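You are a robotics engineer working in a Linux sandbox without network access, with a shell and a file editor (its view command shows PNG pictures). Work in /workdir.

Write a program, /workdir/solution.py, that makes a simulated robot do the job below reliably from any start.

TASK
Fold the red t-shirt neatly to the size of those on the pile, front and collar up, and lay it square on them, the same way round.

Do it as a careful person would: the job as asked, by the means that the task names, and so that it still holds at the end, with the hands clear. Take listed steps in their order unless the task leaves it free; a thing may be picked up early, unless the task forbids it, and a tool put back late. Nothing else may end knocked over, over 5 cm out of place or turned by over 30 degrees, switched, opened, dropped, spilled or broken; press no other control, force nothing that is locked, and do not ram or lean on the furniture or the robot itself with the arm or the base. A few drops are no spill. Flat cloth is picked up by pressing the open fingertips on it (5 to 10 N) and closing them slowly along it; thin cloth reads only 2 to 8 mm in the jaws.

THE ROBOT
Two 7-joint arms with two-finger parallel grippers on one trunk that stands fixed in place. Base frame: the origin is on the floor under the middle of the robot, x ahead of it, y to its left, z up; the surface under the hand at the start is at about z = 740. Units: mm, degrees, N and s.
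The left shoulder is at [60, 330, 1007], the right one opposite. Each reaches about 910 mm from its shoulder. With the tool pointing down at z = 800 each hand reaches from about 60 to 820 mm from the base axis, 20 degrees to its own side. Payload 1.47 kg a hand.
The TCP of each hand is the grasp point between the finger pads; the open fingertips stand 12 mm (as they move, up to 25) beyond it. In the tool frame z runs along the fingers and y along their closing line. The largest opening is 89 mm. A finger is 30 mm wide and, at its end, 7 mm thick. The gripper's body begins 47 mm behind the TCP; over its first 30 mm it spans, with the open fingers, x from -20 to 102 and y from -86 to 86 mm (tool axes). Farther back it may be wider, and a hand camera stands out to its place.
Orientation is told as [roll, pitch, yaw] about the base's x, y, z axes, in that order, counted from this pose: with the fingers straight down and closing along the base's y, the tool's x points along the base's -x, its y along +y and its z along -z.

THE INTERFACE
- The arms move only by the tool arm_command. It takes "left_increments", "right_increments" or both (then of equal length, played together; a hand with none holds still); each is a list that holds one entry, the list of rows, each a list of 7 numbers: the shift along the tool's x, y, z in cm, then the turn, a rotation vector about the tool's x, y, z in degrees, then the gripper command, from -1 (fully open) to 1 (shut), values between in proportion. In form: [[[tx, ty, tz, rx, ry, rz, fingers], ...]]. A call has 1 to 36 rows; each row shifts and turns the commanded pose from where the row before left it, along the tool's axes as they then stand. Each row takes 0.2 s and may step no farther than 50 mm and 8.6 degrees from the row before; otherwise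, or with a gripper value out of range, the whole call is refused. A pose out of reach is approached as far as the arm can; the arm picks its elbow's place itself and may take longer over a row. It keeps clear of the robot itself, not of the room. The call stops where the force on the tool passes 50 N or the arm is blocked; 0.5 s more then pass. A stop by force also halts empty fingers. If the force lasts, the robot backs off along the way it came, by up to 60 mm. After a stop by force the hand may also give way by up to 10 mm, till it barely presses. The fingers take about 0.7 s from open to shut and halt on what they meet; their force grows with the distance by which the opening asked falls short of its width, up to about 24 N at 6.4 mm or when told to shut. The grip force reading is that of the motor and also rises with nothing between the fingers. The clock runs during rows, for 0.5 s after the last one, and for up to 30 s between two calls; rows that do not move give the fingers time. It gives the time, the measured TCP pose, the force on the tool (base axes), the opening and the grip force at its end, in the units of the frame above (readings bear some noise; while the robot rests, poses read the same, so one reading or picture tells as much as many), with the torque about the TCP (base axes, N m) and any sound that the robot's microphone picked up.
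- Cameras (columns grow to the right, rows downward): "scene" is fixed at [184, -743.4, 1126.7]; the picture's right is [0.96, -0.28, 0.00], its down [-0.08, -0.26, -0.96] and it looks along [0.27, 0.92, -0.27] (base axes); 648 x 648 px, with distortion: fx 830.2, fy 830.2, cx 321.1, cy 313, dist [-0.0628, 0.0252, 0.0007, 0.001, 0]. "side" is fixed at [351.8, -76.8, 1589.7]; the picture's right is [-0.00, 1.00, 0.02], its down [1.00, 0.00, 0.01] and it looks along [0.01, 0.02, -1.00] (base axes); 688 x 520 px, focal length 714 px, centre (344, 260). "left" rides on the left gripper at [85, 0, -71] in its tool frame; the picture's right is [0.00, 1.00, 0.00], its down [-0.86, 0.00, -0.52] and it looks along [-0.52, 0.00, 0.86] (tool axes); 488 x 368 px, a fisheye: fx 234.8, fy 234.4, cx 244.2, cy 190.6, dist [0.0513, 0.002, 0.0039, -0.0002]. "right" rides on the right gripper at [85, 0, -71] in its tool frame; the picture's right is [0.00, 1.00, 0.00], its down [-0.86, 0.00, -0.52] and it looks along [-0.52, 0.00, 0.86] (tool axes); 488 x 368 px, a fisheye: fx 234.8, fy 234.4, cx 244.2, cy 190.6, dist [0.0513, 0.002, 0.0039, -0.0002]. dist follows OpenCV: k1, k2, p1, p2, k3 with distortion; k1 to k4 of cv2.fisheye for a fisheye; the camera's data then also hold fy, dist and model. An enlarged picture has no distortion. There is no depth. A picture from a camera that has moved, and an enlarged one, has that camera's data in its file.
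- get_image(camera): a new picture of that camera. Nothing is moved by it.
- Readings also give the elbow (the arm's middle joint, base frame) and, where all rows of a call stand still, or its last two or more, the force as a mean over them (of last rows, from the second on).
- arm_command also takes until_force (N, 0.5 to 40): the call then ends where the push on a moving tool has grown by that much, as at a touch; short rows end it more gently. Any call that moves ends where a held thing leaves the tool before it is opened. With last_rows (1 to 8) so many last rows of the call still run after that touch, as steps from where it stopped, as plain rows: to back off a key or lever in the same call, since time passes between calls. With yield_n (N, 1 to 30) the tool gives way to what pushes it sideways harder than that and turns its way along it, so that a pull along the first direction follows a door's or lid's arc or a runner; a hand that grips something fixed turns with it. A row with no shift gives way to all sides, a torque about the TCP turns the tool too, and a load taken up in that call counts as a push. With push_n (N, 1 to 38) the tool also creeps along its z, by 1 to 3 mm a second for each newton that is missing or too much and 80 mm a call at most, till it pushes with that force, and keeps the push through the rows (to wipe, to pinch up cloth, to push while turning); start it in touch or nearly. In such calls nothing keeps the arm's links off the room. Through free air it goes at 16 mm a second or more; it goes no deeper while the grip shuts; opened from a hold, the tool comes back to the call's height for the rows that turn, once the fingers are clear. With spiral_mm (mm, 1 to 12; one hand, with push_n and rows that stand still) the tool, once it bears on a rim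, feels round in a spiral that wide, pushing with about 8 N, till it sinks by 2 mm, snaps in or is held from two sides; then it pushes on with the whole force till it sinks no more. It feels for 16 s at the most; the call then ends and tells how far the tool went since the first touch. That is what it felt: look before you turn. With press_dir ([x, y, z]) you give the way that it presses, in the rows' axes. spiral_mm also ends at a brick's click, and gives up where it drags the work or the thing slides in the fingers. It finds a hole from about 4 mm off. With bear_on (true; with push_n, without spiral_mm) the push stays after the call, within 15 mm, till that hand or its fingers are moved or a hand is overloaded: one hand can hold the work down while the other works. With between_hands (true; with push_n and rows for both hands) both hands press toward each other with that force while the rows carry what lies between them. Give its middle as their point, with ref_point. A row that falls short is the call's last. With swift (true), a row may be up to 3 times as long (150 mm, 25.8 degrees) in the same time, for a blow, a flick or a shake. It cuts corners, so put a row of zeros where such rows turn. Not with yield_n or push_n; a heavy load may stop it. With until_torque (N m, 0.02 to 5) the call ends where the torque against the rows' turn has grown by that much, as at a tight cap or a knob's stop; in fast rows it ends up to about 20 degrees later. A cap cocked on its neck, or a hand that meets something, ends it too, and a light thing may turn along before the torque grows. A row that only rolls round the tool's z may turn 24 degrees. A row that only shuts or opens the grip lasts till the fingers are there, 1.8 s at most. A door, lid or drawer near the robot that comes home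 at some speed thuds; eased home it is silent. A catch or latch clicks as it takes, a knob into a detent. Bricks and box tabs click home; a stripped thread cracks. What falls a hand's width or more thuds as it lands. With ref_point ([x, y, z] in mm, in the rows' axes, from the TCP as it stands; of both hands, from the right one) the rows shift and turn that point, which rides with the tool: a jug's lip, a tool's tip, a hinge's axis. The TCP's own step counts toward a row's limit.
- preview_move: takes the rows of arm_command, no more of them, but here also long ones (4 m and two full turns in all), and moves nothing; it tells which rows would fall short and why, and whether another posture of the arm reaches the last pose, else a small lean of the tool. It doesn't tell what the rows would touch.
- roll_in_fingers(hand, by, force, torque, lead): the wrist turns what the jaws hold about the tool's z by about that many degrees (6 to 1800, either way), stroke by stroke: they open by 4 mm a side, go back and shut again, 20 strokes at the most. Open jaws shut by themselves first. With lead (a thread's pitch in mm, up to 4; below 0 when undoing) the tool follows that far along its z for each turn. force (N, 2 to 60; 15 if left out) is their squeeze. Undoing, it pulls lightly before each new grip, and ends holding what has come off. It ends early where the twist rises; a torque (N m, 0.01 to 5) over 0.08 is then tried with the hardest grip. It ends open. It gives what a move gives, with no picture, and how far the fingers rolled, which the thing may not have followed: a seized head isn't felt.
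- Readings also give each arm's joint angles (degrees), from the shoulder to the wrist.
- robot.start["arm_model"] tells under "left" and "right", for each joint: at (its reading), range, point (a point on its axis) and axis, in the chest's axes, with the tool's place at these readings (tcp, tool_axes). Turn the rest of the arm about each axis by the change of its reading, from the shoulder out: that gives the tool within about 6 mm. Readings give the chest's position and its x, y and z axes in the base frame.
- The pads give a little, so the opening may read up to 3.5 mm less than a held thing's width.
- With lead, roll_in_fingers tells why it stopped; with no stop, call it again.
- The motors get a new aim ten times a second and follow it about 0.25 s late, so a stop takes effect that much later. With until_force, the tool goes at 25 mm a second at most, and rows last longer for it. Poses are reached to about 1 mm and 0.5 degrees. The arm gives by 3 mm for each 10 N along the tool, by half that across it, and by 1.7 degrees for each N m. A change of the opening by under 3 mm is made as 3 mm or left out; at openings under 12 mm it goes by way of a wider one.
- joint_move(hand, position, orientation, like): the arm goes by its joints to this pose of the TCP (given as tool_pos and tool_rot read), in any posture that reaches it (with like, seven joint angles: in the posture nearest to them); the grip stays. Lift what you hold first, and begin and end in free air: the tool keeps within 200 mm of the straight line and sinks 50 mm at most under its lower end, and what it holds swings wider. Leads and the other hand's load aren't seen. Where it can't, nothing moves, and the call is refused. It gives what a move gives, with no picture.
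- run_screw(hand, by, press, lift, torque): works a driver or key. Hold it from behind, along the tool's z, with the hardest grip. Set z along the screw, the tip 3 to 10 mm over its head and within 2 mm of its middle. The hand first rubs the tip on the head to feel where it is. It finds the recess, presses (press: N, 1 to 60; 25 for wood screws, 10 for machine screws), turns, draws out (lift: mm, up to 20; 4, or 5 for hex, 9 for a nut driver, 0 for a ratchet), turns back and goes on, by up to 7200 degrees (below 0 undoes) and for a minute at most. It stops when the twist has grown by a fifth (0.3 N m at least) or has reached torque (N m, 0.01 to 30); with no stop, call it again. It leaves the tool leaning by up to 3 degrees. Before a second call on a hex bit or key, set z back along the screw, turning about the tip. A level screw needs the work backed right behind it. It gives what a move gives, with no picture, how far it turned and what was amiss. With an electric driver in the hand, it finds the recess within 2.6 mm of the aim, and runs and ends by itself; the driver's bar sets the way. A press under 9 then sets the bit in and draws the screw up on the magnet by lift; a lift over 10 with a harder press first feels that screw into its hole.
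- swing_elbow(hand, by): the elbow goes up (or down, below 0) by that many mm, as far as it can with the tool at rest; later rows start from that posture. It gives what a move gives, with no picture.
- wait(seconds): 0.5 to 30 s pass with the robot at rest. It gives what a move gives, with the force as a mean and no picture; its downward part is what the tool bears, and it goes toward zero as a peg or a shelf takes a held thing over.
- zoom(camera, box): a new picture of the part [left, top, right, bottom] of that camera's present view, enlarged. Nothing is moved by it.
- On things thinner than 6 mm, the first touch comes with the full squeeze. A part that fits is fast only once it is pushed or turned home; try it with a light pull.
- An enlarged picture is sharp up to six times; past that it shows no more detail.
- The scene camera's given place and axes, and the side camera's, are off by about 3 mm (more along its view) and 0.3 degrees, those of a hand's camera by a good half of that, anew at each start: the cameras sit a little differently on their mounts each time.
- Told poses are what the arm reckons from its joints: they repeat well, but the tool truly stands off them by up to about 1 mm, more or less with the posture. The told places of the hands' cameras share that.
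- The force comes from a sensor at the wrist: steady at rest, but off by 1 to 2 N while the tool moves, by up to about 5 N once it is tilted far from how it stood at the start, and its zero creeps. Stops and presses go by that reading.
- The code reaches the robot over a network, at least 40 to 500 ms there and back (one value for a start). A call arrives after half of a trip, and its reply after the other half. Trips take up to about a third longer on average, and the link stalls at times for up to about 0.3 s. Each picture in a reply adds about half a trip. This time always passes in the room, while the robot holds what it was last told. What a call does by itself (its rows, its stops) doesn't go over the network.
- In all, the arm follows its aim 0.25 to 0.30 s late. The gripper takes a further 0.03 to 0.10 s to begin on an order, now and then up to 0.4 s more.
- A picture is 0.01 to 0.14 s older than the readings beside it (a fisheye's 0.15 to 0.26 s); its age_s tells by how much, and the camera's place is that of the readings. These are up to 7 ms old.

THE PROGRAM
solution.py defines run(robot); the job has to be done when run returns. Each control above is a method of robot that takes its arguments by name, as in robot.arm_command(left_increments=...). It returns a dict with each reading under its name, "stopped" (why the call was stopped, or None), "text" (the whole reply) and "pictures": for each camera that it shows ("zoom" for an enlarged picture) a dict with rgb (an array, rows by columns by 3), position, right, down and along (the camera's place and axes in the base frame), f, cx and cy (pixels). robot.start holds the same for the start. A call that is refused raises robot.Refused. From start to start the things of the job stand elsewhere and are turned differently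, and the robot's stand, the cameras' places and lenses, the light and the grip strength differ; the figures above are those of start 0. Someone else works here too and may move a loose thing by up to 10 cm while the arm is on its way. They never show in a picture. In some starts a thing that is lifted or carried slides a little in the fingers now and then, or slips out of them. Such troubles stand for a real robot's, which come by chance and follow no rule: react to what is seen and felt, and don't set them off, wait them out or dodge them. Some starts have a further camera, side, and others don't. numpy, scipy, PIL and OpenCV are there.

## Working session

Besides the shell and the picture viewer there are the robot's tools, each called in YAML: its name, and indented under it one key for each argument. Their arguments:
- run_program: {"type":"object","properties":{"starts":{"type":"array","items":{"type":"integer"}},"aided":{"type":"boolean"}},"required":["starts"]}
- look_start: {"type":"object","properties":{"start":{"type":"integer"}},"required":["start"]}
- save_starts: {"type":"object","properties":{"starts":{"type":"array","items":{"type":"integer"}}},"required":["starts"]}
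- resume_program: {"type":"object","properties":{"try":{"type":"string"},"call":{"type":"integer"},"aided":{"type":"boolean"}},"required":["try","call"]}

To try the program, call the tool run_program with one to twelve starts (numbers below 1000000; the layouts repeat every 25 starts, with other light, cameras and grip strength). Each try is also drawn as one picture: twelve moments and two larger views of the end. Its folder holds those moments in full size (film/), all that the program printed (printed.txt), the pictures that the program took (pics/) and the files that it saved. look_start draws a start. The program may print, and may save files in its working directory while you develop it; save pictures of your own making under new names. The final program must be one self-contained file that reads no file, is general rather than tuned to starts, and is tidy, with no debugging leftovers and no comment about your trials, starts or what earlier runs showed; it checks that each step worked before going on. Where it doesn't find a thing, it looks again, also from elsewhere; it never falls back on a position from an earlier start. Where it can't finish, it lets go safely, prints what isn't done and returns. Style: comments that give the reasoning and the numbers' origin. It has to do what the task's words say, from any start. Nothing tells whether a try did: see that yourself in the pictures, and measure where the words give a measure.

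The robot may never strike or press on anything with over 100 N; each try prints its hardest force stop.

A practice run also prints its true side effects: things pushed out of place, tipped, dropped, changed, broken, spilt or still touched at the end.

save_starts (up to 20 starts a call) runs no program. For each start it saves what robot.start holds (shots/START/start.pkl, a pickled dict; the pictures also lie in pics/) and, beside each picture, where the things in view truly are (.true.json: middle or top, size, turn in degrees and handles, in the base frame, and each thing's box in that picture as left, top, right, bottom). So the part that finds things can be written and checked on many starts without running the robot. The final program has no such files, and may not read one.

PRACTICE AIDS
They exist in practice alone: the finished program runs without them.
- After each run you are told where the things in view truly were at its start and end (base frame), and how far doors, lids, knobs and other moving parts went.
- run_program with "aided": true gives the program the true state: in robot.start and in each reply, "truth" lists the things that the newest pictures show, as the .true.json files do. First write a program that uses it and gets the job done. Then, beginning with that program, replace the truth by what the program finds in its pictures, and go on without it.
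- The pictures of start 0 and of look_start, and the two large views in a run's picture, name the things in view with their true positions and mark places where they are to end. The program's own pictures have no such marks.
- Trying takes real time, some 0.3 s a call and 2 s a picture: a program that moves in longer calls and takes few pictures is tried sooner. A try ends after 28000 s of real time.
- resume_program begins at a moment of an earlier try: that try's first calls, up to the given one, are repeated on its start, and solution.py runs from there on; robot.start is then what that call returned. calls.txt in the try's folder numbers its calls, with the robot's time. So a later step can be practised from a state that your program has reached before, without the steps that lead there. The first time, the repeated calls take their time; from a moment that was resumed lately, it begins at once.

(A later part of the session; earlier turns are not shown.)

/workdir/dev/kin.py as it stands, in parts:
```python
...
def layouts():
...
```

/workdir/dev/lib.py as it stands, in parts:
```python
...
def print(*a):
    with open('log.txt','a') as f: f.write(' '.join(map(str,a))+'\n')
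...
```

```bash
cd /workdir; cat dev/e10.py; cat tmp/mo.py; cat tmp/geo.py; cat tmp/sn.py; cat dev/kin.py
```

```text
def under_plan(hem,yaw,s,drag,c0=102):
    u=np.r_[unit(yaw),0]; v=s*np.r_[unit(yaw+90),0]; o=np.r_[hem,740]
    far,near=('left','right') if s>0 else ('right','left')
    def W(c,z,w,st=0): return {far:(*tip(o+(455+st)*u+c*v+z*Z,yaw+180,22,roll=s*30*np.clip((z-20)/150,0,1)),w),near:(*tip(o+(22-st)*u+c*v+z*Z,yaw+180,0),w)}
    c1=c0-18+drag; top=min(c1-185,60)
    return dict(pre=W(c0,110,40),over=[W(c0,12,40)],
      lift=[W(c0+(top-c0)*f,z,0,1) for f,z in ((.08,30),(.45,100),(1,175))],
      lay=[W(top+d,z,0,1) for d,z in ((25,143),(150,28),(175,9))]+[W(c1,6,0,1)],
      up=[W(c1+4,50,25),W(c1+4,110,25)])
def stroke_plan(hem,yaw,p,Hh,half,t=30):
    u=np.r_[unit(yaw),0]; v=np.r_[unit(yaw+90),0]; o=np.r_[hem,740]
    def W(a,z,w,st=0,pitch=0): 
        out={}
        for h in H: out[h]=(*tip(o+a*u+SG[h]*(half+st)*v+z*Z,yaw+90*SG[h],t,roll=-SG[h]*pitch),w)
        return out
    return dict(pre=W(p,130,40,30),over=[W(p,60,40),W(p,18,40)],
      lift=[W(p+5,30,0,1),W(p+Hh*.6,Hh*.65,0,1,25),W(p+Hh+15,Hh,0,1,40),W(p+Hh-15,Hh-18,0,1,40),W(p+25,40,0,1,25),W(p-15,16,0,1,20)],
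      lay=[],up=[W(p-30,55,30,15,15),W(p-35,130,30,30,0)])
def carry_plan(neck,yaw,half,pile,pyaw,back,roll0):
    def W(c,yaw,z,w,st=0,rl=roll0,rr=roll0,pitch=0):
        u=np.r_[unit(yaw),0]; v=np.r_[unit(yaw+90),0]; o=np.r_[c,z]
        return {'left':(*tip(o+(half+st)*v,yaw+180,20,roll=rl,pitch=pitch),w),'right':(*tip(o-(half+st)*v,yaw+180,0,roll=-rr),w)}
    g=neck-back*unit(yaw); e=122-14-back; L=e+122
    Q=lambda a:pile+a*unit(pyaw)
    d=np.linalg.norm(Q(e)+half*unit(pyaw+90)-[60,330]); rl=float(np.clip((d-640)*.3,20,60)); k=dict(rl=rl,rr=20)
    return dict(pre=W(g,yaw,880,44,25),over=[W(g,yaw,810,44),W(g,yaw,775,44)],
      lift=[W(g-10*unit(yaw),yaw,790,0,1,20,20),W(g-120*unit(yaw),yaw,900,0,1,20,20,10),W(g-L*unit(yaw),yaw,781+L+25,0,1,20,20,15)],
      lay=[W(Q(-135),pyaw,781+L+25,0,1,pitch=15,**k),W(Q(-135),pyaw,781+L-8,0,1,pitch=15,**k),W(Q(-115),pyaw,781+L-30,0,1,pitch=15,**k),W(Q(e-25),pyaw,781+45,0,1,pitch=12,**k),W(Q(e),pyaw,781+14,0,1,pitch=5,**k)],
      up=[W(Q(e),pyaw,781+50,32,35,pitch=5,**k),W(Q(e-30),pyaw,781+130,32,60,pitch=5,**k)])
def do(b,pl,wo=25):
    goto(b,{h:pl['pre'][h][:2] for h in pl['pre']},40)
    thr(b,pl['over'],hold=2,tag='over'); check(b,pl['over'][-1])
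    for hs in pl.get('order',[H]): pinch(b,hs,settle=pl.get('settle',4))
    if pl.get('snap'): b.snap('pinched',('scene','left','right'))
    for k in ('lift','lay'):
        if pl[k]: thr(b,pl[k],step=25,hold=1,tag=k); check(b,pl[k][-1],10)
        if pl.get('snap'): b.snap(k,('scene','left','right')); tr(b)
    b.go(left=(None,None,wo),right=(None,None,wo),nmin=2,hold=1,tag='open')
    thr(b,pl['up'],tag='up')
def ang(v): return np.degrees(np.arctan2(v[1],v[0]))
VAR={(204,36):(215,0,0),(271,32):(200,0,12),(210,149):(230,0,0),(206,44):(245,0,12),(240,32):(215,1,12),(238,206):(200,1,0),(227,-90):(230,1,12),(227,10):(245,1,0),(210,-8):(215,0,12),(226,136):(230,1,12),(238,50):(215,1,0),(240,32):(222,1,12)}
def run(robot):
    b=Bot(robot)
    oc=np.array(shirt(b)['own_corners'])[:,:2]; hem=(oc[0]+oc[1])/2; v=oc[0]-oc[1]; yaw=ang(v)-90
    pl=max([t for t in b.things() if t['name']!='red t-shirt'],key=lambda t:t['centre'][2]); pile=np.array(pl['centre'][:2]); pyaw=pl['yaw']+90
    var=VAR[min(VAR,key=lambda k:np.linalg.norm(hem-k))]; print('VARIANT',var)
    y=(hem+240*unit(yaw))[1]; s=-1 if y>0 else 1
    do(b,under_plan(hem,yaw,s,max(abs(y),25)))
    look(b,'a')
    oc=np.array(shirt(b)['own_corners'])[:,:2]; corner=oc[1 if s>0 else 0]; neck=np.array(shirt(b)['neck'][:2])
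    yaw=ang(neck-corner)-s*ang([484,182.5]); hem=corner+s*182.5*unit(yaw+90)
    do(b,under_plan(hem,yaw,-s,8))
    look(b,'b')
    cs=np.array(shirt(b)['corners'])[:,:2]; cs=cs[np.argsort(cs[:,0])]; neck=np.array(shirt(b)['neck'][:2]); hem=cs[:2].mean(0); yaw=ang(neck-hem); w=np.linalg.norm(cs[0]-cs[1])
    hem=neck-484*unit(yaw)
    do(b,stroke_plan(hem,yaw,242,var[0],w/2-20),30)
    look(b,'c',x=520)
    cs=np.array(shirt(b)['corners'])[:,:2]; cs=cs[np.argsort(cs[:,0])]; neck=np.array(shirt(b)['neck'][:2]); yaw=ang(neck-cs[:2].mean(0)); w=np.linalg.norm(cs[2]-cs[3])
    pl=carry_plan(neck,yaw,w/2-(14 if var[1] else 28),pile,pyaw,40,var[2]); pl['snap']=1; pl['settle']=7; pl['order']=[('left',),('right',)]
    do(b,pl,32)
    goto(b,{'left':tip([450,150,1040],90),'right':tip([pile[0],pile[1]-60,1060],-90)},40)
    b.snap('d',('right',)); tr(b)
import sys,glob; sys.path.insert(0,'tmp')
from geo import *; import pickle
# mo.py globpattern z x0 x1 y0 y1 res [ncol] : ortho mosaic of both hand cameras per snap
z,x0,x1,y0,y1,res=map(float,sys.argv[2:8]); nc=int(sys.argv[8]) if len(sys.argv)>8 else 4
ims=[]
for f in sorted(sum([glob.glob(g) for g in sys.argv[1].split(',')],[])):
    s=pickle.load(open(f,'rb')); pics=s['pics']; cams=[c for c in ('left','right') if c in pics]
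    xs=np.arange(x1,x0,-res); ys=np.arange(y1,y0,-res); X,Y=np.meshgrid(xs,ys,indexing='ij'); P=np.stack([X,Y,np.full_like(X,z)],-1)
    best=None
    for c in cams:
        p=pics[c]; im=ortho(p,z,(x0,x1),(y0,y1),res); u,v,ok=project(p,P)
        sc=-np.linalg.norm(P-np.array(p['position']),axis=-1)-1e3*(im.max(-1)<55)-1e4*(~ok|(u<0)|(u>487)|(v<0)|(v>300))
        if best is None: best,out=sc,im
        else: out=np.where((sc>best)[...,None],im,out)
    out=grid(out,(x0,x1),(y0,y1),res,100); cv2.putText(out,f.split('runs/')[-1].replace('snap_','')[:-4],(25,out.shape[0]-6),0,.45,(255,255,0),1); ims.append(out)
nc=min(nc,len(ims))
while len(ims)%nc: ims.append(np.zeros_like(ims[0]))
cv2.imwrite('tmp/o.png',np.vstack([np.hstack(ims[i:i+nc]) for i in range(0,len(ims),nc)])[:,:,::-1])
import numpy as np, cv2
def project(p, P):
    d=np.asarray(P,float)-np.asarray(p['position'])
    x=d@np.asarray(p['right']);y=d@np.asarray(p['down']);z=d@np.asarray(p['along'])
    m=p.get('model'); f=p['f']; fy=p.get('fy',f)
    if m=='fisheye':
        r=np.hypot(x,y); th=np.arctan2(r,z); k=p['dist']
        td=th*(1+k[0]*th**2+k[1]*th**4+k[2]*th**6+k[3]*th**8)
        s=td/np.maximum(r,1e-9); a=x*s;b=y*s; ok=th<1.25
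    else:
        zz=np.maximum(z,1e-6); a=x/zz;b=y/zz; ok=(z>1)&(a*a+b*b<1)
        if m=='radial':
            k=p['dist']; r2=a*a+b*b; g=1+k[0]*r2+k[1]*r2**2+k[4]*r2**3
            a,b=a*g+2*k[2]*a*b+k[3]*(r2+2*a*a), b*g+k[2]*(r2+2*b*b)+2*k[3]*a*b
    return f*a+p['cx'], fy*b+p['cy'], ok
def ortho(p,z,xr=(100,900),yr=(-750,550),res=1.0):
    xs=np.arange(xr[1],xr[0],-res); ys=np.arange(yr[1],yr[0],-res)
    X,Y=np.meshgrid(xs,ys,indexing='ij')
    u,v,ok=project(p,np.stack([X,Y,np.full_like(X,z)],-1))
    u[~ok]=-9
    return cv2.remap(p['rgb'],u.astype('f4'),v.astype('f4'),cv2.INTER_LINEAR)
def grid(im,xr,yr,res,step=50):
    im=im.copy()
    for x in range(int(np.ceil(xr[0]/step))*step,int(xr[1]),step):
        r=int((xr[1]-x)/res); 
        im[min(r,im.shape[0]-1),::4]=(0,255,255); cv2.putText(im,str(x),(0,r-2),0,.35,(0,0,255),1)
    for y in range(int(np.ceil(yr[0]/step))*step,int(yr[1]),step):
        c=int((yr[1]-y)/res); im[::4,min(c,im.shape[1]-1)]=(0,255,255); cv2.putText(im,str(y),(c+1,10),0,.35,(0,0,255),1)
    return im
import sys,glob,pickle,cv2,numpy as np
# usage: sn.py rundir [first [last]] [cams]
d=sys.argv[1]; fs=sorted(glob.glob(d+'/snap_*.pkl'))
a=int(sys.argv[2]) if len(sys.argv)>2 else 1; b=int(sys.argv[3]) if len(sys.argv)>3 else 99
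cams=sys.argv[4].split(',') if len(sys.argv)>4 else None
ims=[]
for f in fs[a-1:b]:
    s=pickle.load(open(f,'rb'))
    for c,p in s['pics'].items():
        if cams and c not in cams: continue
        im=p['rgb']; k=min(480/im.shape[1],380/im.shape[0]); im=cv2.resize(im,None,fx=k,fy=k,interpolation=cv2.INTER_AREA)
        t=np.zeros((380,480,3),np.uint8); t[:im.shape[0],:im.shape[1]]=im
        cv2.putText(t,f.split('snap_')[1][:-4]+' '+c,(3,14),0,.5,(0,255,255),1); ims.append(t)
n=min(4,len(ims))
while len(ims)%n: ims.append(np.zeros_like(ims[0]))
cv2.imwrite('tmp/s.png',np.vstack([np.hstack(ims[i:i+n]) for i in range(0,len(ims),n)])[:,:,::-1])
import pickle,numpy as np,json,glob
from scipy.spatial.transform import Rotation as Rot
from scipy.optimize import least_squares
S=pickle.load(open('/workdir/shots/0/start.pkl','rb')); M=S['arm_model']
def fk(h,q,all=False):
    m=M[h]; R=np.eye(3); t=np.zeros(3); pts=[]
    for a,p,q0,qi in zip(m['axis'],m['point'],m['at'],q):
        pts.append(R@np.array(p)+t+[0,0,1007])
        r=Rot.from_rotvec(np.array(a)*np.radians(qi-q0)).as_matrix(); p=np.array(p)
        t=t+R@(p-r@p); R=R@r
    P=R@np.array(m['tcp'])+t+[0,0,1007]; Q=R@np.array(m['tool_axes']).T
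    return (P,Q,pts) if all else (P,Q)
def ik(h,P,Q,q0=None):
    m=M[h]; lo,hi=np.array(m['range']).T; q0=np.array(m['at'] if q0 is None else q0)
    def f(q):
        p,R=fk(h,q); return np.r_[p-P,300*Rot.from_matrix(R@Q.T).as_rotvec(),0.003*(q-q0)]
    r=least_squares(f,np.clip(q0,lo+4,hi-4),bounds=(lo+3,hi-3)); return r.x,np.linalg.norm(r.fun[:6])
def layouts():
    out=[]
    for i in range(25):
        d={}
        for f in glob.glob(f'/workdir/shots/{i}/pics/*.true.json'):
            for t in json.load(open(f))['things']:
                t=dict(t); t.pop('box',None); d[json.dumps(t)]=t
        v=list(d.values())
        out.append(([t for t in v if t['name']=='red t-shirt'][0],sorted([t for t in v if t['name']!='red t-shirt'],key=lambda t:-t['centre'][2])))
    return out
if __name__=='__main__':
    print(fk('left',[28.2, 46.0, -12.6, 85.1, 11.8, 49.9, -170.1]), fk('right',[104.9, 29.8, -35.3, 120.0, 27.9, 38.0, -127.2]))
    for i,(s,p) in enumerate(layouts()):
        c=np.array(p[0]['centre'][:2]); a=np.radians(p[0]['yaw']+90); u=np.array([np.cos(a),np.sin(a)]); v=np.array([-u[1],u[0]])
        print(i,[int(np.linalg.norm(c+k*u+107*v-[60,330])) for k in (122,60,0,-60,-122)])
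```

View /workdir/start0/pics/000_side.png

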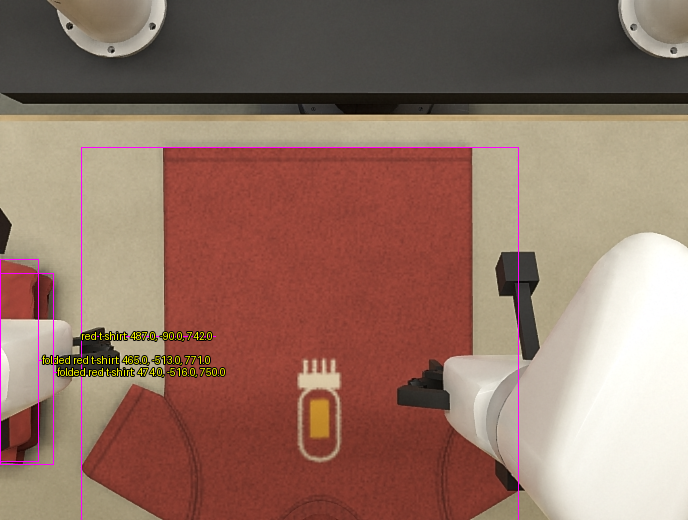

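View /workdir/start0/pics/000_scene.png

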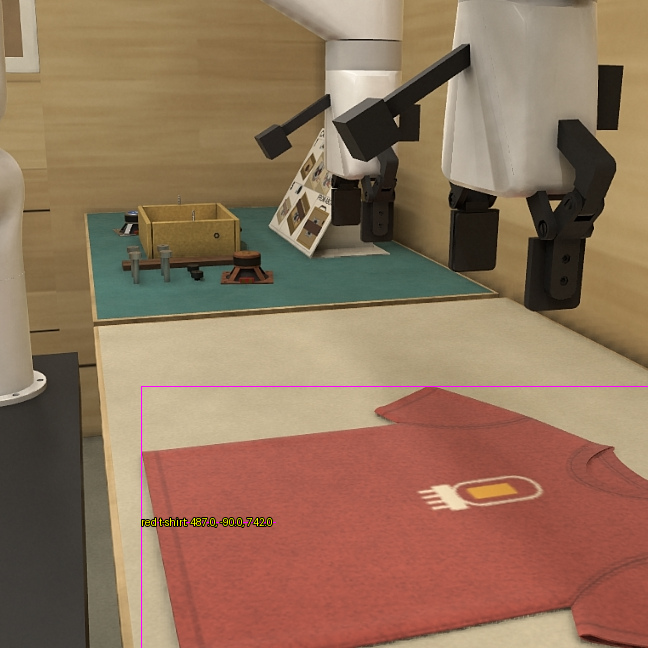

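```bash
cd /workdir; ls runs/012_start2; python tmp/sn.py runs/012_start2 2 9; cat runs/012_start2/log.txt | cut -c1-220 | tail -50
```

```text
calls.txt
film
film.png
log.txt
pics
printed.txt
snap_01_a.pkl
snap_02_b.pkl
snap_03_c.pkl
snap_04_pinched.pkl
snap_05_lift.pkl
snap_06_lay.pkl
snap_07_d.pkl
solution.py
   jm right [ 470. -190. 1064.] [ 19.  -9.   0. 111.   0.  78. -71.] 0.0
   TRUTH [{'corners': [[209.0, 105.0, 746.0], [206.0, -85.0, 749.0], [668.0, -96.0, 754.0], [673.0, 103.0, 751.0]], 'own_corners': [[204.0, 40.0, 742.0], [207.0, -22.0, 742.0], [589.0, 66.0, 741.0], [587.0, -45.0, 745.0]
   jm left [443. 111. 898.] [  25.   -5.   -5.  139.   42.   44. -102.] 0.0
   jm right [439. -97. 898.] [ 27.  -5.  -5. 139.  43.  42. -99.] 0.0
[over] t=84.7 real=812 stop=None
     left [441.8, 80.9, 786.0] [-0.1, 30.0, 89.2] F [0.1, 0.3, 0.3] w 40.3 0.1 q [26.8, 13.5, -0.4, 137.3, 62.9, 30.5, -120.2]
     right [440.6, -67.9, 786.3] [0.1, 30.1, -90.8] F [0.2, -0.5, -0.3] w 39.9 0.1 q [27.0, 13.8, 1.8, 137.1, 64.4, 28.4, -118.3]
[pinch] t=97.3 real=1008 stop=None
     left [443.4, 80.2, 772.2] [-0.4, 29.9, 88.9] F [-0.4, 0.3, 6.7] w 2.6 25.6 q [26.3, 16.0, 0.5, 136.4, 65.2, 29.3, -122.9]
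     right [441.0, -67.2, 772.2] [-0.1, 30.1, -90.9] F [-0.7, -0.6, 6.6] w 7.9 4.3 q [26.3, 16.4, 2.7, 136.1, 66.6, 27.6, -120.8]
[lift] t=103.9 real=1124 stop=None
     left [416.0, 82.6, 779.9] [-22.2, 28.0, 78.2] F [0.8, 0.3, 0.9] w 2.6 25.6 q [34.9, 10.0, 0.8, 143.9, 114.1, 15.4, -171.3]
     right [414.7, -68.6, 780.0] [22.7, 27.8, -80.0] F [0.7, -0.5, 0.9] w 4.0 24.4 q [49.3, 11.2, -10.9, 142.5, 119.5, 14.8, -171.5]
[open] t=105.7 real=1152 stop=None
     left [415.8, 83.0, 779.8] [-22.6, 28.2, 78.1] F [0.0, 0.2, 0.2] w 29.7 0.0 q [34.9, 9.9, 0.6, 144.0, 115.2, 15.7, -172.6]
     right [414.4, -68.9, 779.8] [22.7, 27.8, -80.0] F [0.2, -0.5, -0.1] w 30.0 0.0 q [49.3, 11.2, -10.9, 142.6, 119.6, 14.8, -171.6]
[up] t=107.5 real=1166 stop=None
     left [407.2, 110.8, 898.0] [-0.1, 29.9, 89.0] F [0.5, -0.4, -0.2] w 29.7 0.1 q [24.3, -10.9, -2.7, 145.5, 42.7, 42.4, -100.9]
     right [404.4, -97.1, 898.5] [0.3, 29.9, -90.4] F [0.4, -0.4, -0.5] w 30.0 0.0 q [37.3, -11.4, -12.7, 146.3, 41.2, 38.6, -96.4]
   jm left [ 520.  190. 1064.] [ 17.   0.  -0. 101.  -0.  79. -73.] 0.0
   jm right [ 520. -190. 1064.] [ 17.   0.   0. 101.   0.  79. -73.] 0.0
   TRUTH [{'corners': [[429.0, 107.0, 756.0], [412.0, -84.0, 754.0], [630.0, -115.0, 754.0], [627.0, 127.0, 746.0]], 'own_corners': [[556.0, 52.0, 741.0], [597.0, -45.0, 742.0], [597.0, 15.0, 750.0], [600.0, -21.0, 757.0
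   jm left [618. 123. 908.] [ 21.  16.   0. 114. -13.  32.  30.] 0.0
   jm right [ 604. -113.  904.] [22. 25. -0. 94.  0. 61. 24.] 0.0
[over] t=119.7 real=1192 stop=None
     left [616.9, 98.0, 802.8] [0.1, 20.4, 178.7] F [0.1, 0.2, 0.2] w 44.6 0.0 q [26.0, 28.5, -2.9, 114.4, -18.9, 19.2, 39.2]
     right [604.5, -87.3, 799.1] [-0.1, -0.1, 178.1] F [0.3, -0.4, -0.1] w 43.6 0.0 q [24.4, 35.4, -0.5, 96.1, 0.5, 48.4, 25.5]
[pinch] t=124.9 real=1268 stop=None
     left [618.9, 97.6, 771.2] [0.2, 20.4, 178.6] F [-0.4, 0.4, 7.3] w 3.6 27.8 q [26.7, 32.9, -4.2, 113.6, -19.8, 15.4, 40.4]
     right [604.3, -87.3, 799.4] [-0.1, 0.0, 178.1] F [0.3, -0.4, -0.1] w 43.6 0.1 q [24.4, 35.4, -0.5, 96.2, 0.5, 48.4, 25.5]
[pinch] t=133.9 real=1602 stop=None
     left [618.8, 97.4, 771.2] [0.2, 20.5, 178.6] F [-0.1, -0.1, 7.0] w 3.6 28.3 q [26.7, 32.9, -4.2, 113.6, -19.8, 15.3, 40.5]
     right [606.5, -84.1, 773.5] [-0.6, 0.3, 178.5] F [0.4, 2.7, 7.1] w 6.3 14.5 q [24.2, 38.3, -0.1, 96.3, 0.7, 44.9, 25.2]
[lift] t=139.3 real=1786 stop=None
     left [420.1, 114.8, 1018.4] [23.0, 33.2, -174.0] F [0.3, -2.0, -0.2] w 3.6 27.5 q [-132.6, 37.0, 161.1, 156.6, -25.9, 20.5, 48.2]
     right [414.1, -91.0, 1014.0] [-19.3, -0.3, 177.8] F [0.5, 1.8, -0.6] w 6.3 15.0 q [9.2, -17.3, 15.1, 129.5, 25.1, 61.1, 15.1]
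   TRUTH [{'corners': [[385.0, 133.0, 940.0], [374.0, -103.0, 979.0], [528.0, -119.0, 751.0], [510.0, 103.0, 749.0]], 'own_corners': [[488.0, 32.0, 741.0], [532.0, -65.0, 742.0], [423.0, -44.0, 908.0], [445.0, 120.0, 848
[lay] t=148.1 real=1954 stop=None
     left [471.0, -310.0, 818.2] [43.7, 20.2, -164.2] F [0.1, -1.4, 0.3] w 3.6 27.8 q [-125.1, -51.3, 174.6, 83.6, -65.8, -5.5, 128.9]
     right [476.8, -522.3, 815.5] [-20.2, -0.3, -178.0] F [-0.6, 1.0, 0.6] w 6.3 15.2 q [-2.5, 21.8, -31.3, 118.0, 32.0, 60.2, -55.5]
   TRUTH [{'corners': [[276.0, -486.0, 797.0], [516.0, -521.0, 798.0], [515.0, -347.0, 811.0], [211.0, -264.0, 753.0]], 'own_corners': [[267.0, -311.0, 741.0], [383.0, -307.0, 776.0], [397.0, -480.0, 782.0], [307.0, -330
[open] t=150.9 real=2001 stop=None
     left [471.2, -309.8, 817.9] [43.7, 20.2, -164.2] F [0.3, 0.2, 0.4] w 31.7 0.0 q [-125.1, -51.3, 174.5, 83.6, -65.8, -5.4, 128.8]
     right [476.2, -522.8, 815.8] [-20.2, -0.2, -178.1] F [0.0, -0.4, 0.0] w 32.3 0.1 q [-2.5, 21.8, -31.4, 118.0, 32.0, 60.1, -55.5]
[up] t=152.9 real=2014 stop=None
     left [439.6, -251.3, 932.4] [43.4, 19.7, -164.8] F [-0.1, 0.0, 0.7] w 31.7 0.0 q [-121.7, -25.9, 176.5, 111.7, -13.3, -4.5, 76.9]
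     right [447.4, -584.8, 933.7] [-20.1, 0.4, -178.0] F [0.4, -0.4, -0.3] w 32.3 0.1 q [-6.9, 13.3, -36.7, 108.1, 22.6, 77.1, -54.1]
   jm left [ 450.  150. 1064.] [ 25. -10.  -0. 111.  -0.  78. -65.] 0.0
   jm right [ 404. -484. 1084.] [ -24.  -20.    0.  117.    0.   82. -114.] 0.0
   TRUTH [{'corners': [[274.0, -487.0, 795.0], [515.0, -518.0, 796.0], [526.0, -348.0, 786.0], [211.0, -264.0, 753.0]], 'own_corners': [[267.0, -311.0, 741.0], [382.0, -307.0, 777.0], [397.0, -480.0, 782.0], [307.0, -330
```

View /workdir/tmp/s.png

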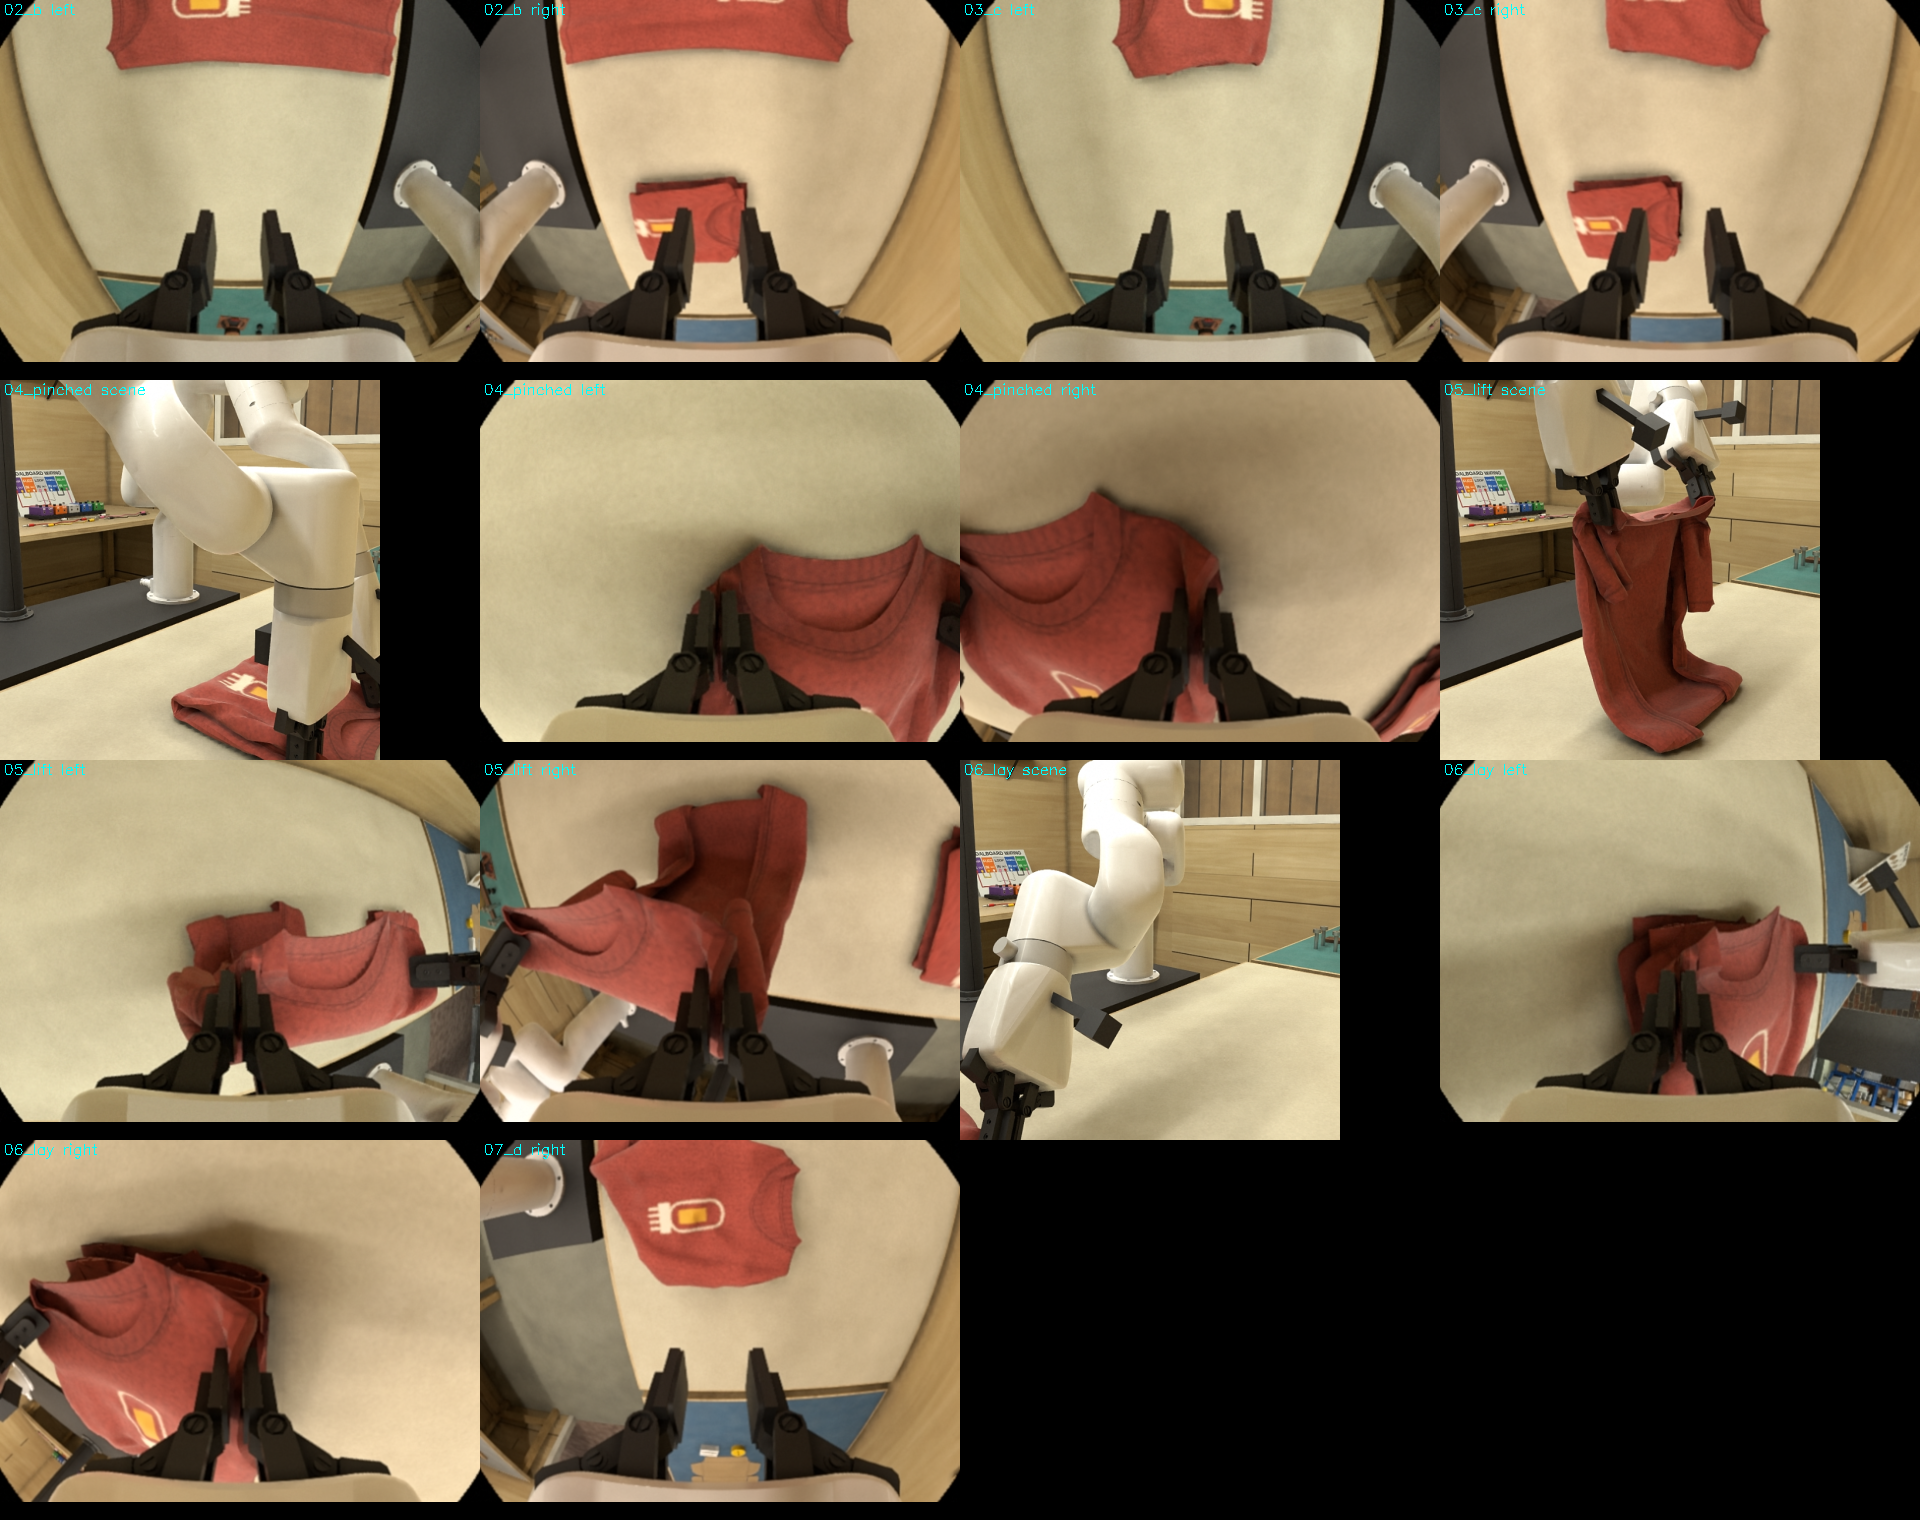

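```bash
cd /workdir; ls -la dev; ls runs | cut -d_ -f1 | uniq -c; for f in dev/e1.py dev/e2.py dev/e3.py dev/e4.py dev/e5.py dev/e6.py dev/e7.py; do echo "=== $f"; cut -c1-200 $f; done 2>/dev/null | head -220
```

```text
total 68
drwxr-xr-x 2 agent agent 4096 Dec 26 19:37 .
drwxr-xr-x 8 agent agent 4096 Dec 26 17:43 ..
-rw-r--r-- 1 agent agent 1319 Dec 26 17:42 e1.py
-rw-r--r-- 1 agent agent 4453 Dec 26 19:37 e10.py
-rw-r--r-- 1 agent agent 1036 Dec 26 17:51 e2.py
-rw-r--r-- 1 agent agent 1387 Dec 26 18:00 e3.py
-rw-r--r-- 1 agent agent 1165 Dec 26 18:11 e4.py
-rw-r--r-- 1 agent agent 1369 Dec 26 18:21 e5.py
-rw-r--r-- 1 agent agent 1202 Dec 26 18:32 e6.py
-rw-r--r-- 1 agent agent  981 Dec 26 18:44 e7.py
-rw-r--r-- 1 agent agent 1935 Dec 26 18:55 e8.py
-rw-r--r-- 1 agent agent 2259 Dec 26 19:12 e9.py
-rw-r--r-- 1 agent agent 1768 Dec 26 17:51 kin.py
-rw-r--r-- 1 agent agent 8818 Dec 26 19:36 lib.py
      1 003
      1 004
      1 005
      1 006
      1 007
      1 008
      2 009
      9 010
     10 011
     10 012
=== dev/e1.py
def run(robot):
    b=Bot(robot)
    print(robot.start.keys()); print(b.truth)
    sh=[t for t in b.things() if t['name']=='red t-shirt'][0]
    oc=np.array(sh['own_corners']); hem=(oc[0]+oc[1])/2; v=oc[0]-oc[1]; v[2]=0; v/=np.linalg.norm(v); u=np.array([v[1],-v[0],0]); yaw=np.degrees(np.arctan2(u[1],u[0]))
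    def P(a,c,z): p=hem+a*u+c*v; p[2]=z; return p
    R=ori(yaw=yaw)
    b.go(left=(P(450,107,900),R,40),right=(P(22,-60,900),R,40),tag='over')
    o=b.go(left=(P(450,107,785),R,40),right=(P(22,107,785),R,40),tag='low')
    print(o['text'], list(o.get('pictures',{})))
    for h in H:
        p=b.pos(h); p[2]=750
        o=b.through({h:[(p,None,None)]},step=4,until_force=3,tag='touch '+h)
        print(o['text'])
    b.snap('touch',('scene','side','left','right'))
    o=b.go(left=(None,None,None),right=(None,None,None),nmin=4,push_n=7,tag='press'); print(o['text'])
    o=b.go(left=(None,None,0),right=(None,None,0),nmin=10,hold=2,push_n=7,tag='close'); print(o['text'])
    b.snap('closed',('scene','side','left','right'))
    b.go(left=(P(452,97,830),R,0),right=(P(20,97,830),R,0),step=15,tag='lift')
    b.snap('lift1',('scene','side','left','right'))
    b.go(left=(P(452,30,960),R,0),right=(P(20,30,960),R,0),step=20,tag='lift')
    b.snap('lift2',('scene','side','left','right'))
    print(b.truth)
=== dev/e2.py
def pinch(b,tag):
    for h in H:
        p=b.pos(h); p[2]-=30
        b.through({h:[(p,None,None)]},step=4,until_force=3,tag='touch '+h)
    b.go(left=(None,None,0),right=(None,None,0),nmin=5,hold=1,push_n=7,tag='close')
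def run(robot):
    b=Bot(robot)
    hem=np.array([204.5,35.5,0]); yaw=-1.8; u=np.array([np.cos(np.radians(yaw)),np.sin(np.radians(yaw)),0]); v=np.array([-u[1],u[0],0])
    def P(a,c,z): p=hem+a*u+c*v; p[2]=z; return p
    R=ori(yaw=yaw)
    way=[(35,925),(60,880),(110,825),(160,785),(190,770)]
    b.through({'left':[(P(452,c,z),R,0) for c,z in way],'right':[(P(20,c,z),R,0) for c,z in way]},step=20,tag='lay')
    b.snap('laid',('scene','side','left','right'))
    b.go(left=(None,None,25),right=(None,None,25),nmin=3,hold=1,tag='open')
    b.snap('open',('scene','left','right'))
    b.go(left=(P(452,200,830),R,25),right=(P(20,200,830),R,25),step=20,tag='up')
    b.go(left=(P(330,250,1050),R,40),right=(P(200,-150,1050),R,40),tag='away')
    b.snap('look',('scene','side','left','right'))
    print(b.truth)
=== dev/e3.py
def pinch(b,tag):
    for h in H:
        p=b.pos(h); p[2]-=30
        b.through({h:[(p,None,None)]},step=4,until_force=3,tag='touch '+h)
    b.go(left=(None,None,0),right=(None,None,0),nmin=4,hold=0,push_n=7,tag='close')
def run(robot):
    b=Bot(robot)
    hem=np.array([208.,134,0]); yaw=-1.9; u=np.array([np.cos(np.radians(yaw)),np.sin(np.radians(yaw)),0]); v=np.array([-u[1],u[0],0])
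    def P(a,c,z): p=hem+a*u+c*v; p[2]=z; return p
    R=ori(yaw=yaw)
    b.through({'left':[(P(450,-109,900),R,40),(P(450,-109,778),R,40)],'right':[(P(22,-109,900),R,40),(P(22,-109,778),R,40)]},hold=2,tag='over')
    pinch(b,'')
    b.snap('closed',('scene','side','left','right'))
    way=[(-95,30),(-50,75),(0,120),(50,160)]
    b.through({'left':[(P(452,c,766+z),R,0) for c,z in way],'right':[(P(20,c,766+z),R,0) for c,z in way]},step=25,tag='lift')
    b.snap('top',('scene','side','left','right'))
    way=[(35,135),(-5,105),(-50,65),(-85,25),(-100,5)]
    b.through({'left':[(P(452,c,766+z),R,0) for c,z in way],'right':[(P(20,c,766+z),R,0) for c,z in way]},step=20,tag='lay')
    b.snap('laid',('right',))
    b.go(left=(None,None,25),right=(None,None,25),nmin=2,hold=1,tag='open')
    b.through({'left':[(P(452,-110,830),R,25),(P(330,150,1050),R,40)],'right':[(P(20,-110,830),R,25),(P(200,-150,1050),R,40)]},tag='away')
    b.snap('look',('scene','side','left','right'))
    print(b.truth)
=== dev/e4.py
SG={'left':1,'right':-1}
def hold(h,mid,yaw,half,t,p):
    s=SG[h]; R=rotm([0,0,1],yaw)@rotm([0,1,0],-p)@rotm([1,0,0],-s*t)@rotm([0,0,1],90*s)@DOWN
    c=np.array(mid,float)+rotm([0,0,1],yaw)@[0,s*half,0]
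    return c-R@[-15,0,24],R
def run(robot):
    b=Bot(robot)
    yaw=-1.6; t=40; half=85
    def W(mid,w,p=0,yaw=yaw,half=half): return {h:(*hold(h,mid,yaw,half,t,p),w) for h in H}
    def thr(ws,**kw): return b.through({h:[w[h] for w in ws] for h in H},**kw)
    m=[450,117]
    thr([W([*m,900],50,half=130),W([*m,790],50),W([*m,758],50)],hold=2,tag='over')
    b.snap('over',('scene','left','right'))
    for h in H:
        p=b.pos(h); p[2]-=30
        b.through({h:[(p,None,None)]},step=4,until_force=3,tag='touch '+h)
    b.go(left=(None,None,0),right=(None,None,0),nmin=4,hold=0,push_n=7,press_dir=[-np.sin(np.radians(t)),0,np.cos(np.radians(t))],tag='close')
    b.snap('closed',('scene','left','right'))
    thr([W([*m,1030],0,half=half+1)],step=30,tag='lift')
    b.snap('lift',('scene','side','left','right')); print(b.truth)
    thr([W([*m,1030],0,45,half=half+1)],hold=3,tag='p45')
    b.snap('p45',('scene','side','left','right')); print(b.truth)
=== dev/e5.py
SG={'left':1,'right':-1}
def hold(h,mid,yaw,half,t,p):
    s=SG[h]; R=rotm([0,0,1],yaw)@rotm([0,1,0],-p)@rotm([1,0,0],-s*t)@rotm([0,0,1],90*s)@DOWN
    c=np.array(mid,float)+rotm([0,0,1],yaw)@[0,s*half,0]
    return c-R@[-15,0,24],R
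def run(robot):
    b=Bot(robot)
    yaw=1.; t=40; half=86
    def W(mid,w,p=0,yaw=yaw,half=half): return {h:(*hold(h,mid,yaw,half,t,p),w) for h in H}
    def thr(ws,**kw): return b.through({h:[w[h] for w in ws] for h in H},**kw)
    c=np.array([407.,-423]); u=np.array([np.cos(np.radians(yaw)),np.sin(np.radians(yaw))])
    def Q(a,z,p=45,w=0,**k): return W([*(c+a*u),781+z],w,p,**k)
    thr([Q(150,250)],step=40,hold=2,tag='over')
    b.snap('over',('side','right')); print(b.truth)
    thr([Q(150,222),Q(120,195),Q(60,150),Q(0,100)],step=20,tag='lay1')
    b.snap('lay1',('side','right')); print(b.truth)
    thr([Q(-60,50),Q(-102,14)],step=20,hold=1,tag='lay2')
    b.snap('lay2',('side','left','right')); print(b.truth)
    b.go(left=(None,None,30),right=(None,None,30),nmin=2,hold=1,tag='open')
    b.through({h:[(b.pos(h)-50*b.rot(h)[:,2],None,None)] for h in H},step=20,tag='back')
    b.through({'left':[(b.pos('left')+[0,60,120],None,None),([420,-120,1020],ori(yaw=30),60)],'right':[(b.pos('right')+[0,0,120],None,None),([400,-430,1020],ori(),60)]},hold=2,tag='away')
    b.snap('end',('side','left','right')); print(b.truth)
=== dev/e6.py
SG={'left':1,'right':-1}
def hold(h,mid,yaw,half,t,p):
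    s=SG[h]; R=rotm([0,0,1],yaw)@rotm([0,1,0],-p)@rotm([1,0,0],-s*t)@rotm([0,0,1],90*s)@DOWN
    c=np.array(mid,float)+rotm([0,0,1],yaw)@[0,s*half,0]
    return c-R@[-15,0,24],R
def tr(b): print('   TRUTH',[{k:t[k] for k in ('corners','own_corners','neck','top_z')} for t in b.things() if t['name']=='red t-shirt'])
def run(robot):
    b=Bot(robot)
    yaw=-1.6; t=40; half=60
    def W(mid,w,p=0,yaw=yaw,half=half,t=t): return {h:(*hold(h,mid,yaw,half,t,p),w) for h in H}
    def thr(ws,**kw): return b.through({h:[w[h] for w in ws] for h in H},**kw)
    m=[450,117]
    thr([W([*m,900],50,half=130),W([*m,790],50),W([*m,750],50)],hold=2,tag='over')
    b.go(left=(None,None,0),right=(None,None,0),nmin=4,hold=0,push_n=7,press_dir=[-np.sin(np.radians(t)),0,np.cos(np.radians(t))],tag='close')
    b.snap('closed',('left','right'))
    thr([W([*m,1000],0,half=half+1)],step=30,hold=2,tag='lift')
    b.snap('lift',('scene','side')); tr(b)
    thr([W([*m,1000],0,0,half=half+1,t=25)],hold=3,tag='t25')
    b.snap('t25',('scene','side')); tr(b)
    thr([W([*m,1000],0,0,half=half+1,t=55)],hold=3,tag='t55')
    b.snap('t55',('scene','side')); tr(b)
=== dev/e7.py
def run(robot):
    b=Bot(robot)
    oc=np.array(shirt(b)['own_corners'])[:,:2]; hem=(oc[0]+oc[1])/2; v=oc[0]-oc[1]; yaw=np.degrees(np.arctan2(-v[0],v[1]))
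    t=20; half=155
    def W(mid,w,p=0,yaw=yaw,half=half): return {h:(*hold(h,mid,yaw,half,t,p),w) for h in H}
    m=hem+unit(yaw)*26
    thr(b,[W([*m,860],32),W([*m,750],32)],hold=2,tag='over')
    close(b,[-np.sin(np.radians(t)),0,np.cos(np.radians(t))])
    b.snap('closed',('left','right'))
    yc=40
    thr(b,[W([m[0]+20,m[1],800],0,half=157),W([300,yc,1050],0,yaw=0,half=157),W([225,yc,1215],0,yaw=0,half=157)],step=40,hold=3,tag='lift')
    b.snap('top',('scene','side')); tr(b)
    thr(b,[W([x,yc,740+z],0,yaw=0,half=157) for x,z in [(240,450),(330,385),(450,275),(580,140),(660,50),(690,6)]],step=30,hold=1,tag='lay')
    b.go(left=(None,None,30),right=(None,None,30),nmin=2,hold=1,tag='open')
    thr(b,[W([705,yc,800],30,yaw=0)],tag='up')
    lookpose(b)
    b.snap('look',('scene','side','left','right')); tr(b)
```

```bash
cd /workdir; python - <<'E'
import sys; sys.path.insert(0,'dev')
from kin import *
for i,(s,p) in enumerate(layouts()):
    c=np.array(p[0]['centre'][:2]); yw=p[0]['yaw']+90; a=np.radians(yw); u=np.array([np.cos(a),np.sin(a)]); v=np.array([-u[1],u[0]])
    oc=np.array(s['own_corners'])[:,:2]; hem=(oc[0]+oc[1])/2
    print(i,'hem',hem.round(),'pile',c,round(yw),'L far',int(np.linalg.norm(c+100*u+85*v-[60,330])),'L near',int(np.linalg.norm(c-122*u+85*v-[60,330])),'R far',int(np.linalg.norm(c+100*u-85*v-[60,-330])),'R near',int(np.linalg.norm(c-122*u-85*v-[60,-330])), 'second',p[1]['centre'],round(p[1]['yaw']+90))
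print(layouts()[0])
E
```

```text
0 hem [227. -90.] pile [ 465. -513.] -7 L far 926 L near 799 R far 567 R near 372 second [474.0, -516.0, 750.0] -10
1 hem [234.  54.] pile [ 344. -378.] 0 L far 731 L near 643 R far 406 R near 209 second [353.0, -375.0, 750.0] -3
2 hem [204.  36.] pile [ 404. -424.] 2 L far 798 L near 708 R far 480 R near 290 second [413.0, -420.0, 750.0] -1
3 hem [262.  88.] pile [ 432. -365.] -11 L far 796 L near 646 R far 474 R near 254 second [441.0, -368.0, 750.0] -14
4 hem [230.  80.] pile [ 440. -375.] 12 L far 756 L near 691 R far 506 R near 317 second [451.0, -362.0, 750.0] 10
5 hem [274.  84.] pile [ 415. -363.] -4 L far 768 L near 645 R far 465 R near 252 second [424.0, -364.0, 750.0] -7
6 hem [206.  44.] pile [ 455. -434.] 0 L far 840 L near 731 R far 529 R near 332 second [464.0, -430.0, 750.0] -2
7 hem [226. 136.] pile [ 450. -340.] 9 L far 742 L near 657 R far 508 R near 304 second [462.0, -328.0, 750.0] 6
8 hem [271.  32.] pile [ 372. -420.] 9 L far 762 L near 707 R far 452 R near 281 second [384.0, -409.0, 750.0] 6
9 hem [240.  32.] pile [ 423. -411.] 1 L far 800 L near 700 R far 492 R near 295 second [432.0, -407.0, 750.0] -2
10 hem [238.  50.] pile [ 546. -434.] -15 L far 930 L near 758 R far 599 R near 379 second [556.0, -436.0, 750.0] -17
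11 hem [224. -66.] pile [ 432. -511.] 14 L far 860 L near 821 R far 544 R near 401 second [442.0, -498.0, 750.0] 11
12 hem [250.  94.] pile [ 426. -341.] -14 L far 780 L near 620 R far 457 R near 235 second [435.0, -342.0, 750.0] -17
13 hem [222. -16.] pile [ 521. -482.] 10 L far 895 L near 817 R far 614 R near 438 second [533.0, -470.0, 750.0] 7
14 hem [238. 206.] pile [ 544. -336.] 19 L far 780 L near 712 R far 608 R near 415 second [553.0, -323.0, 750.0] 16
15 hem [244.  35.] pile [ 433. -437.] 24 L far 778 L near 773 R far 519 R near 377 second [441.0, -428.0, 750.0] 21
16 hem [210. 149.] pile [ 423. -307.] 9 L far 699 L near 616 R far 477 R near 268 second [435.0, -295.0, 750.0] 6
17 hem [266. 144.] pile [ 392. -316.] 27 L far 649 L near 652 R far 459 R near 286 second [399.0, -308.0, 750.0] 24
18 hem [240.  50.] pile [ 414. -414.] -18 L far 841 L near 678 R far 465 R near 246 second [424.0, -413.0, 750.0] -21
19 hem [240.  32.] pile [ 344. -318.] 3 L far 674 L near 590 R far 394 R near 184 second [354.0, -312.0, 750.0] 0
20 hem [238. 134.] pile [ 375. -321.] -16 L far 738 L near 579 R far 400 R near 178 second [385.0, -321.0, 750.0] -19
21 hem [227.  10.] pile [ 374. -400.] -16 L far 802 L near 652 R far 426 R near 209 second [383.0, -400.0, 750.0] -19
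22 hem [210.  -8.] pile [ 361. -476.] -4 L far 834 L near 736 R far 460 R near 281 second [371.0, -477.0, 750.0] -7
23 hem [249. 102.] pile [ 479. -378.] 14 L far 779 L near 712 R far 547 R near 358 second [489.0, -365.0, 750.0] 12
24 hem [238.  42.] pile [ 508. -425.] 4 L far 856 L near 750 R far 580 R near 381 second [519.0, -418.0, 750.0] 1
({'name': 'red t-shirt', 'centre': [487.0, -90.0, 742.0], 'corners': [[227.0, 92.0, 742.0], [227.0, -272.0, 743.0], [614.0, -364.0, 743.0], [614.0, 185.0, 743.0]], 'top_z': 747.0, 'own_corners': [[227.0, 92.0, 742.0], [227.0, -272.0, 743.0], [614.0, -364.0, 743.0], [614.0, 185.0, 743.0]], 'lies_open': 1.0, 'neck': [711.0, -90.0, 742.0]}, [{'name': 'folded red t-shirt', 'centre': [465.0, -513.0, 771.0], 'size': [215.0, 244.0, 21.0], 'yaw': -97.0, 'tilt': 0, 'foot_top_z': [761.0, 781.0]}, {'name': 'folded red t-shirt', 'centre': [474.0, -516.0, 750.0], 'size': [215.0, 244.0, 21.0], 'yaw': -100.0, 'tilt': 0, 'foot_top_z': [738.0, 762.0]}])
```

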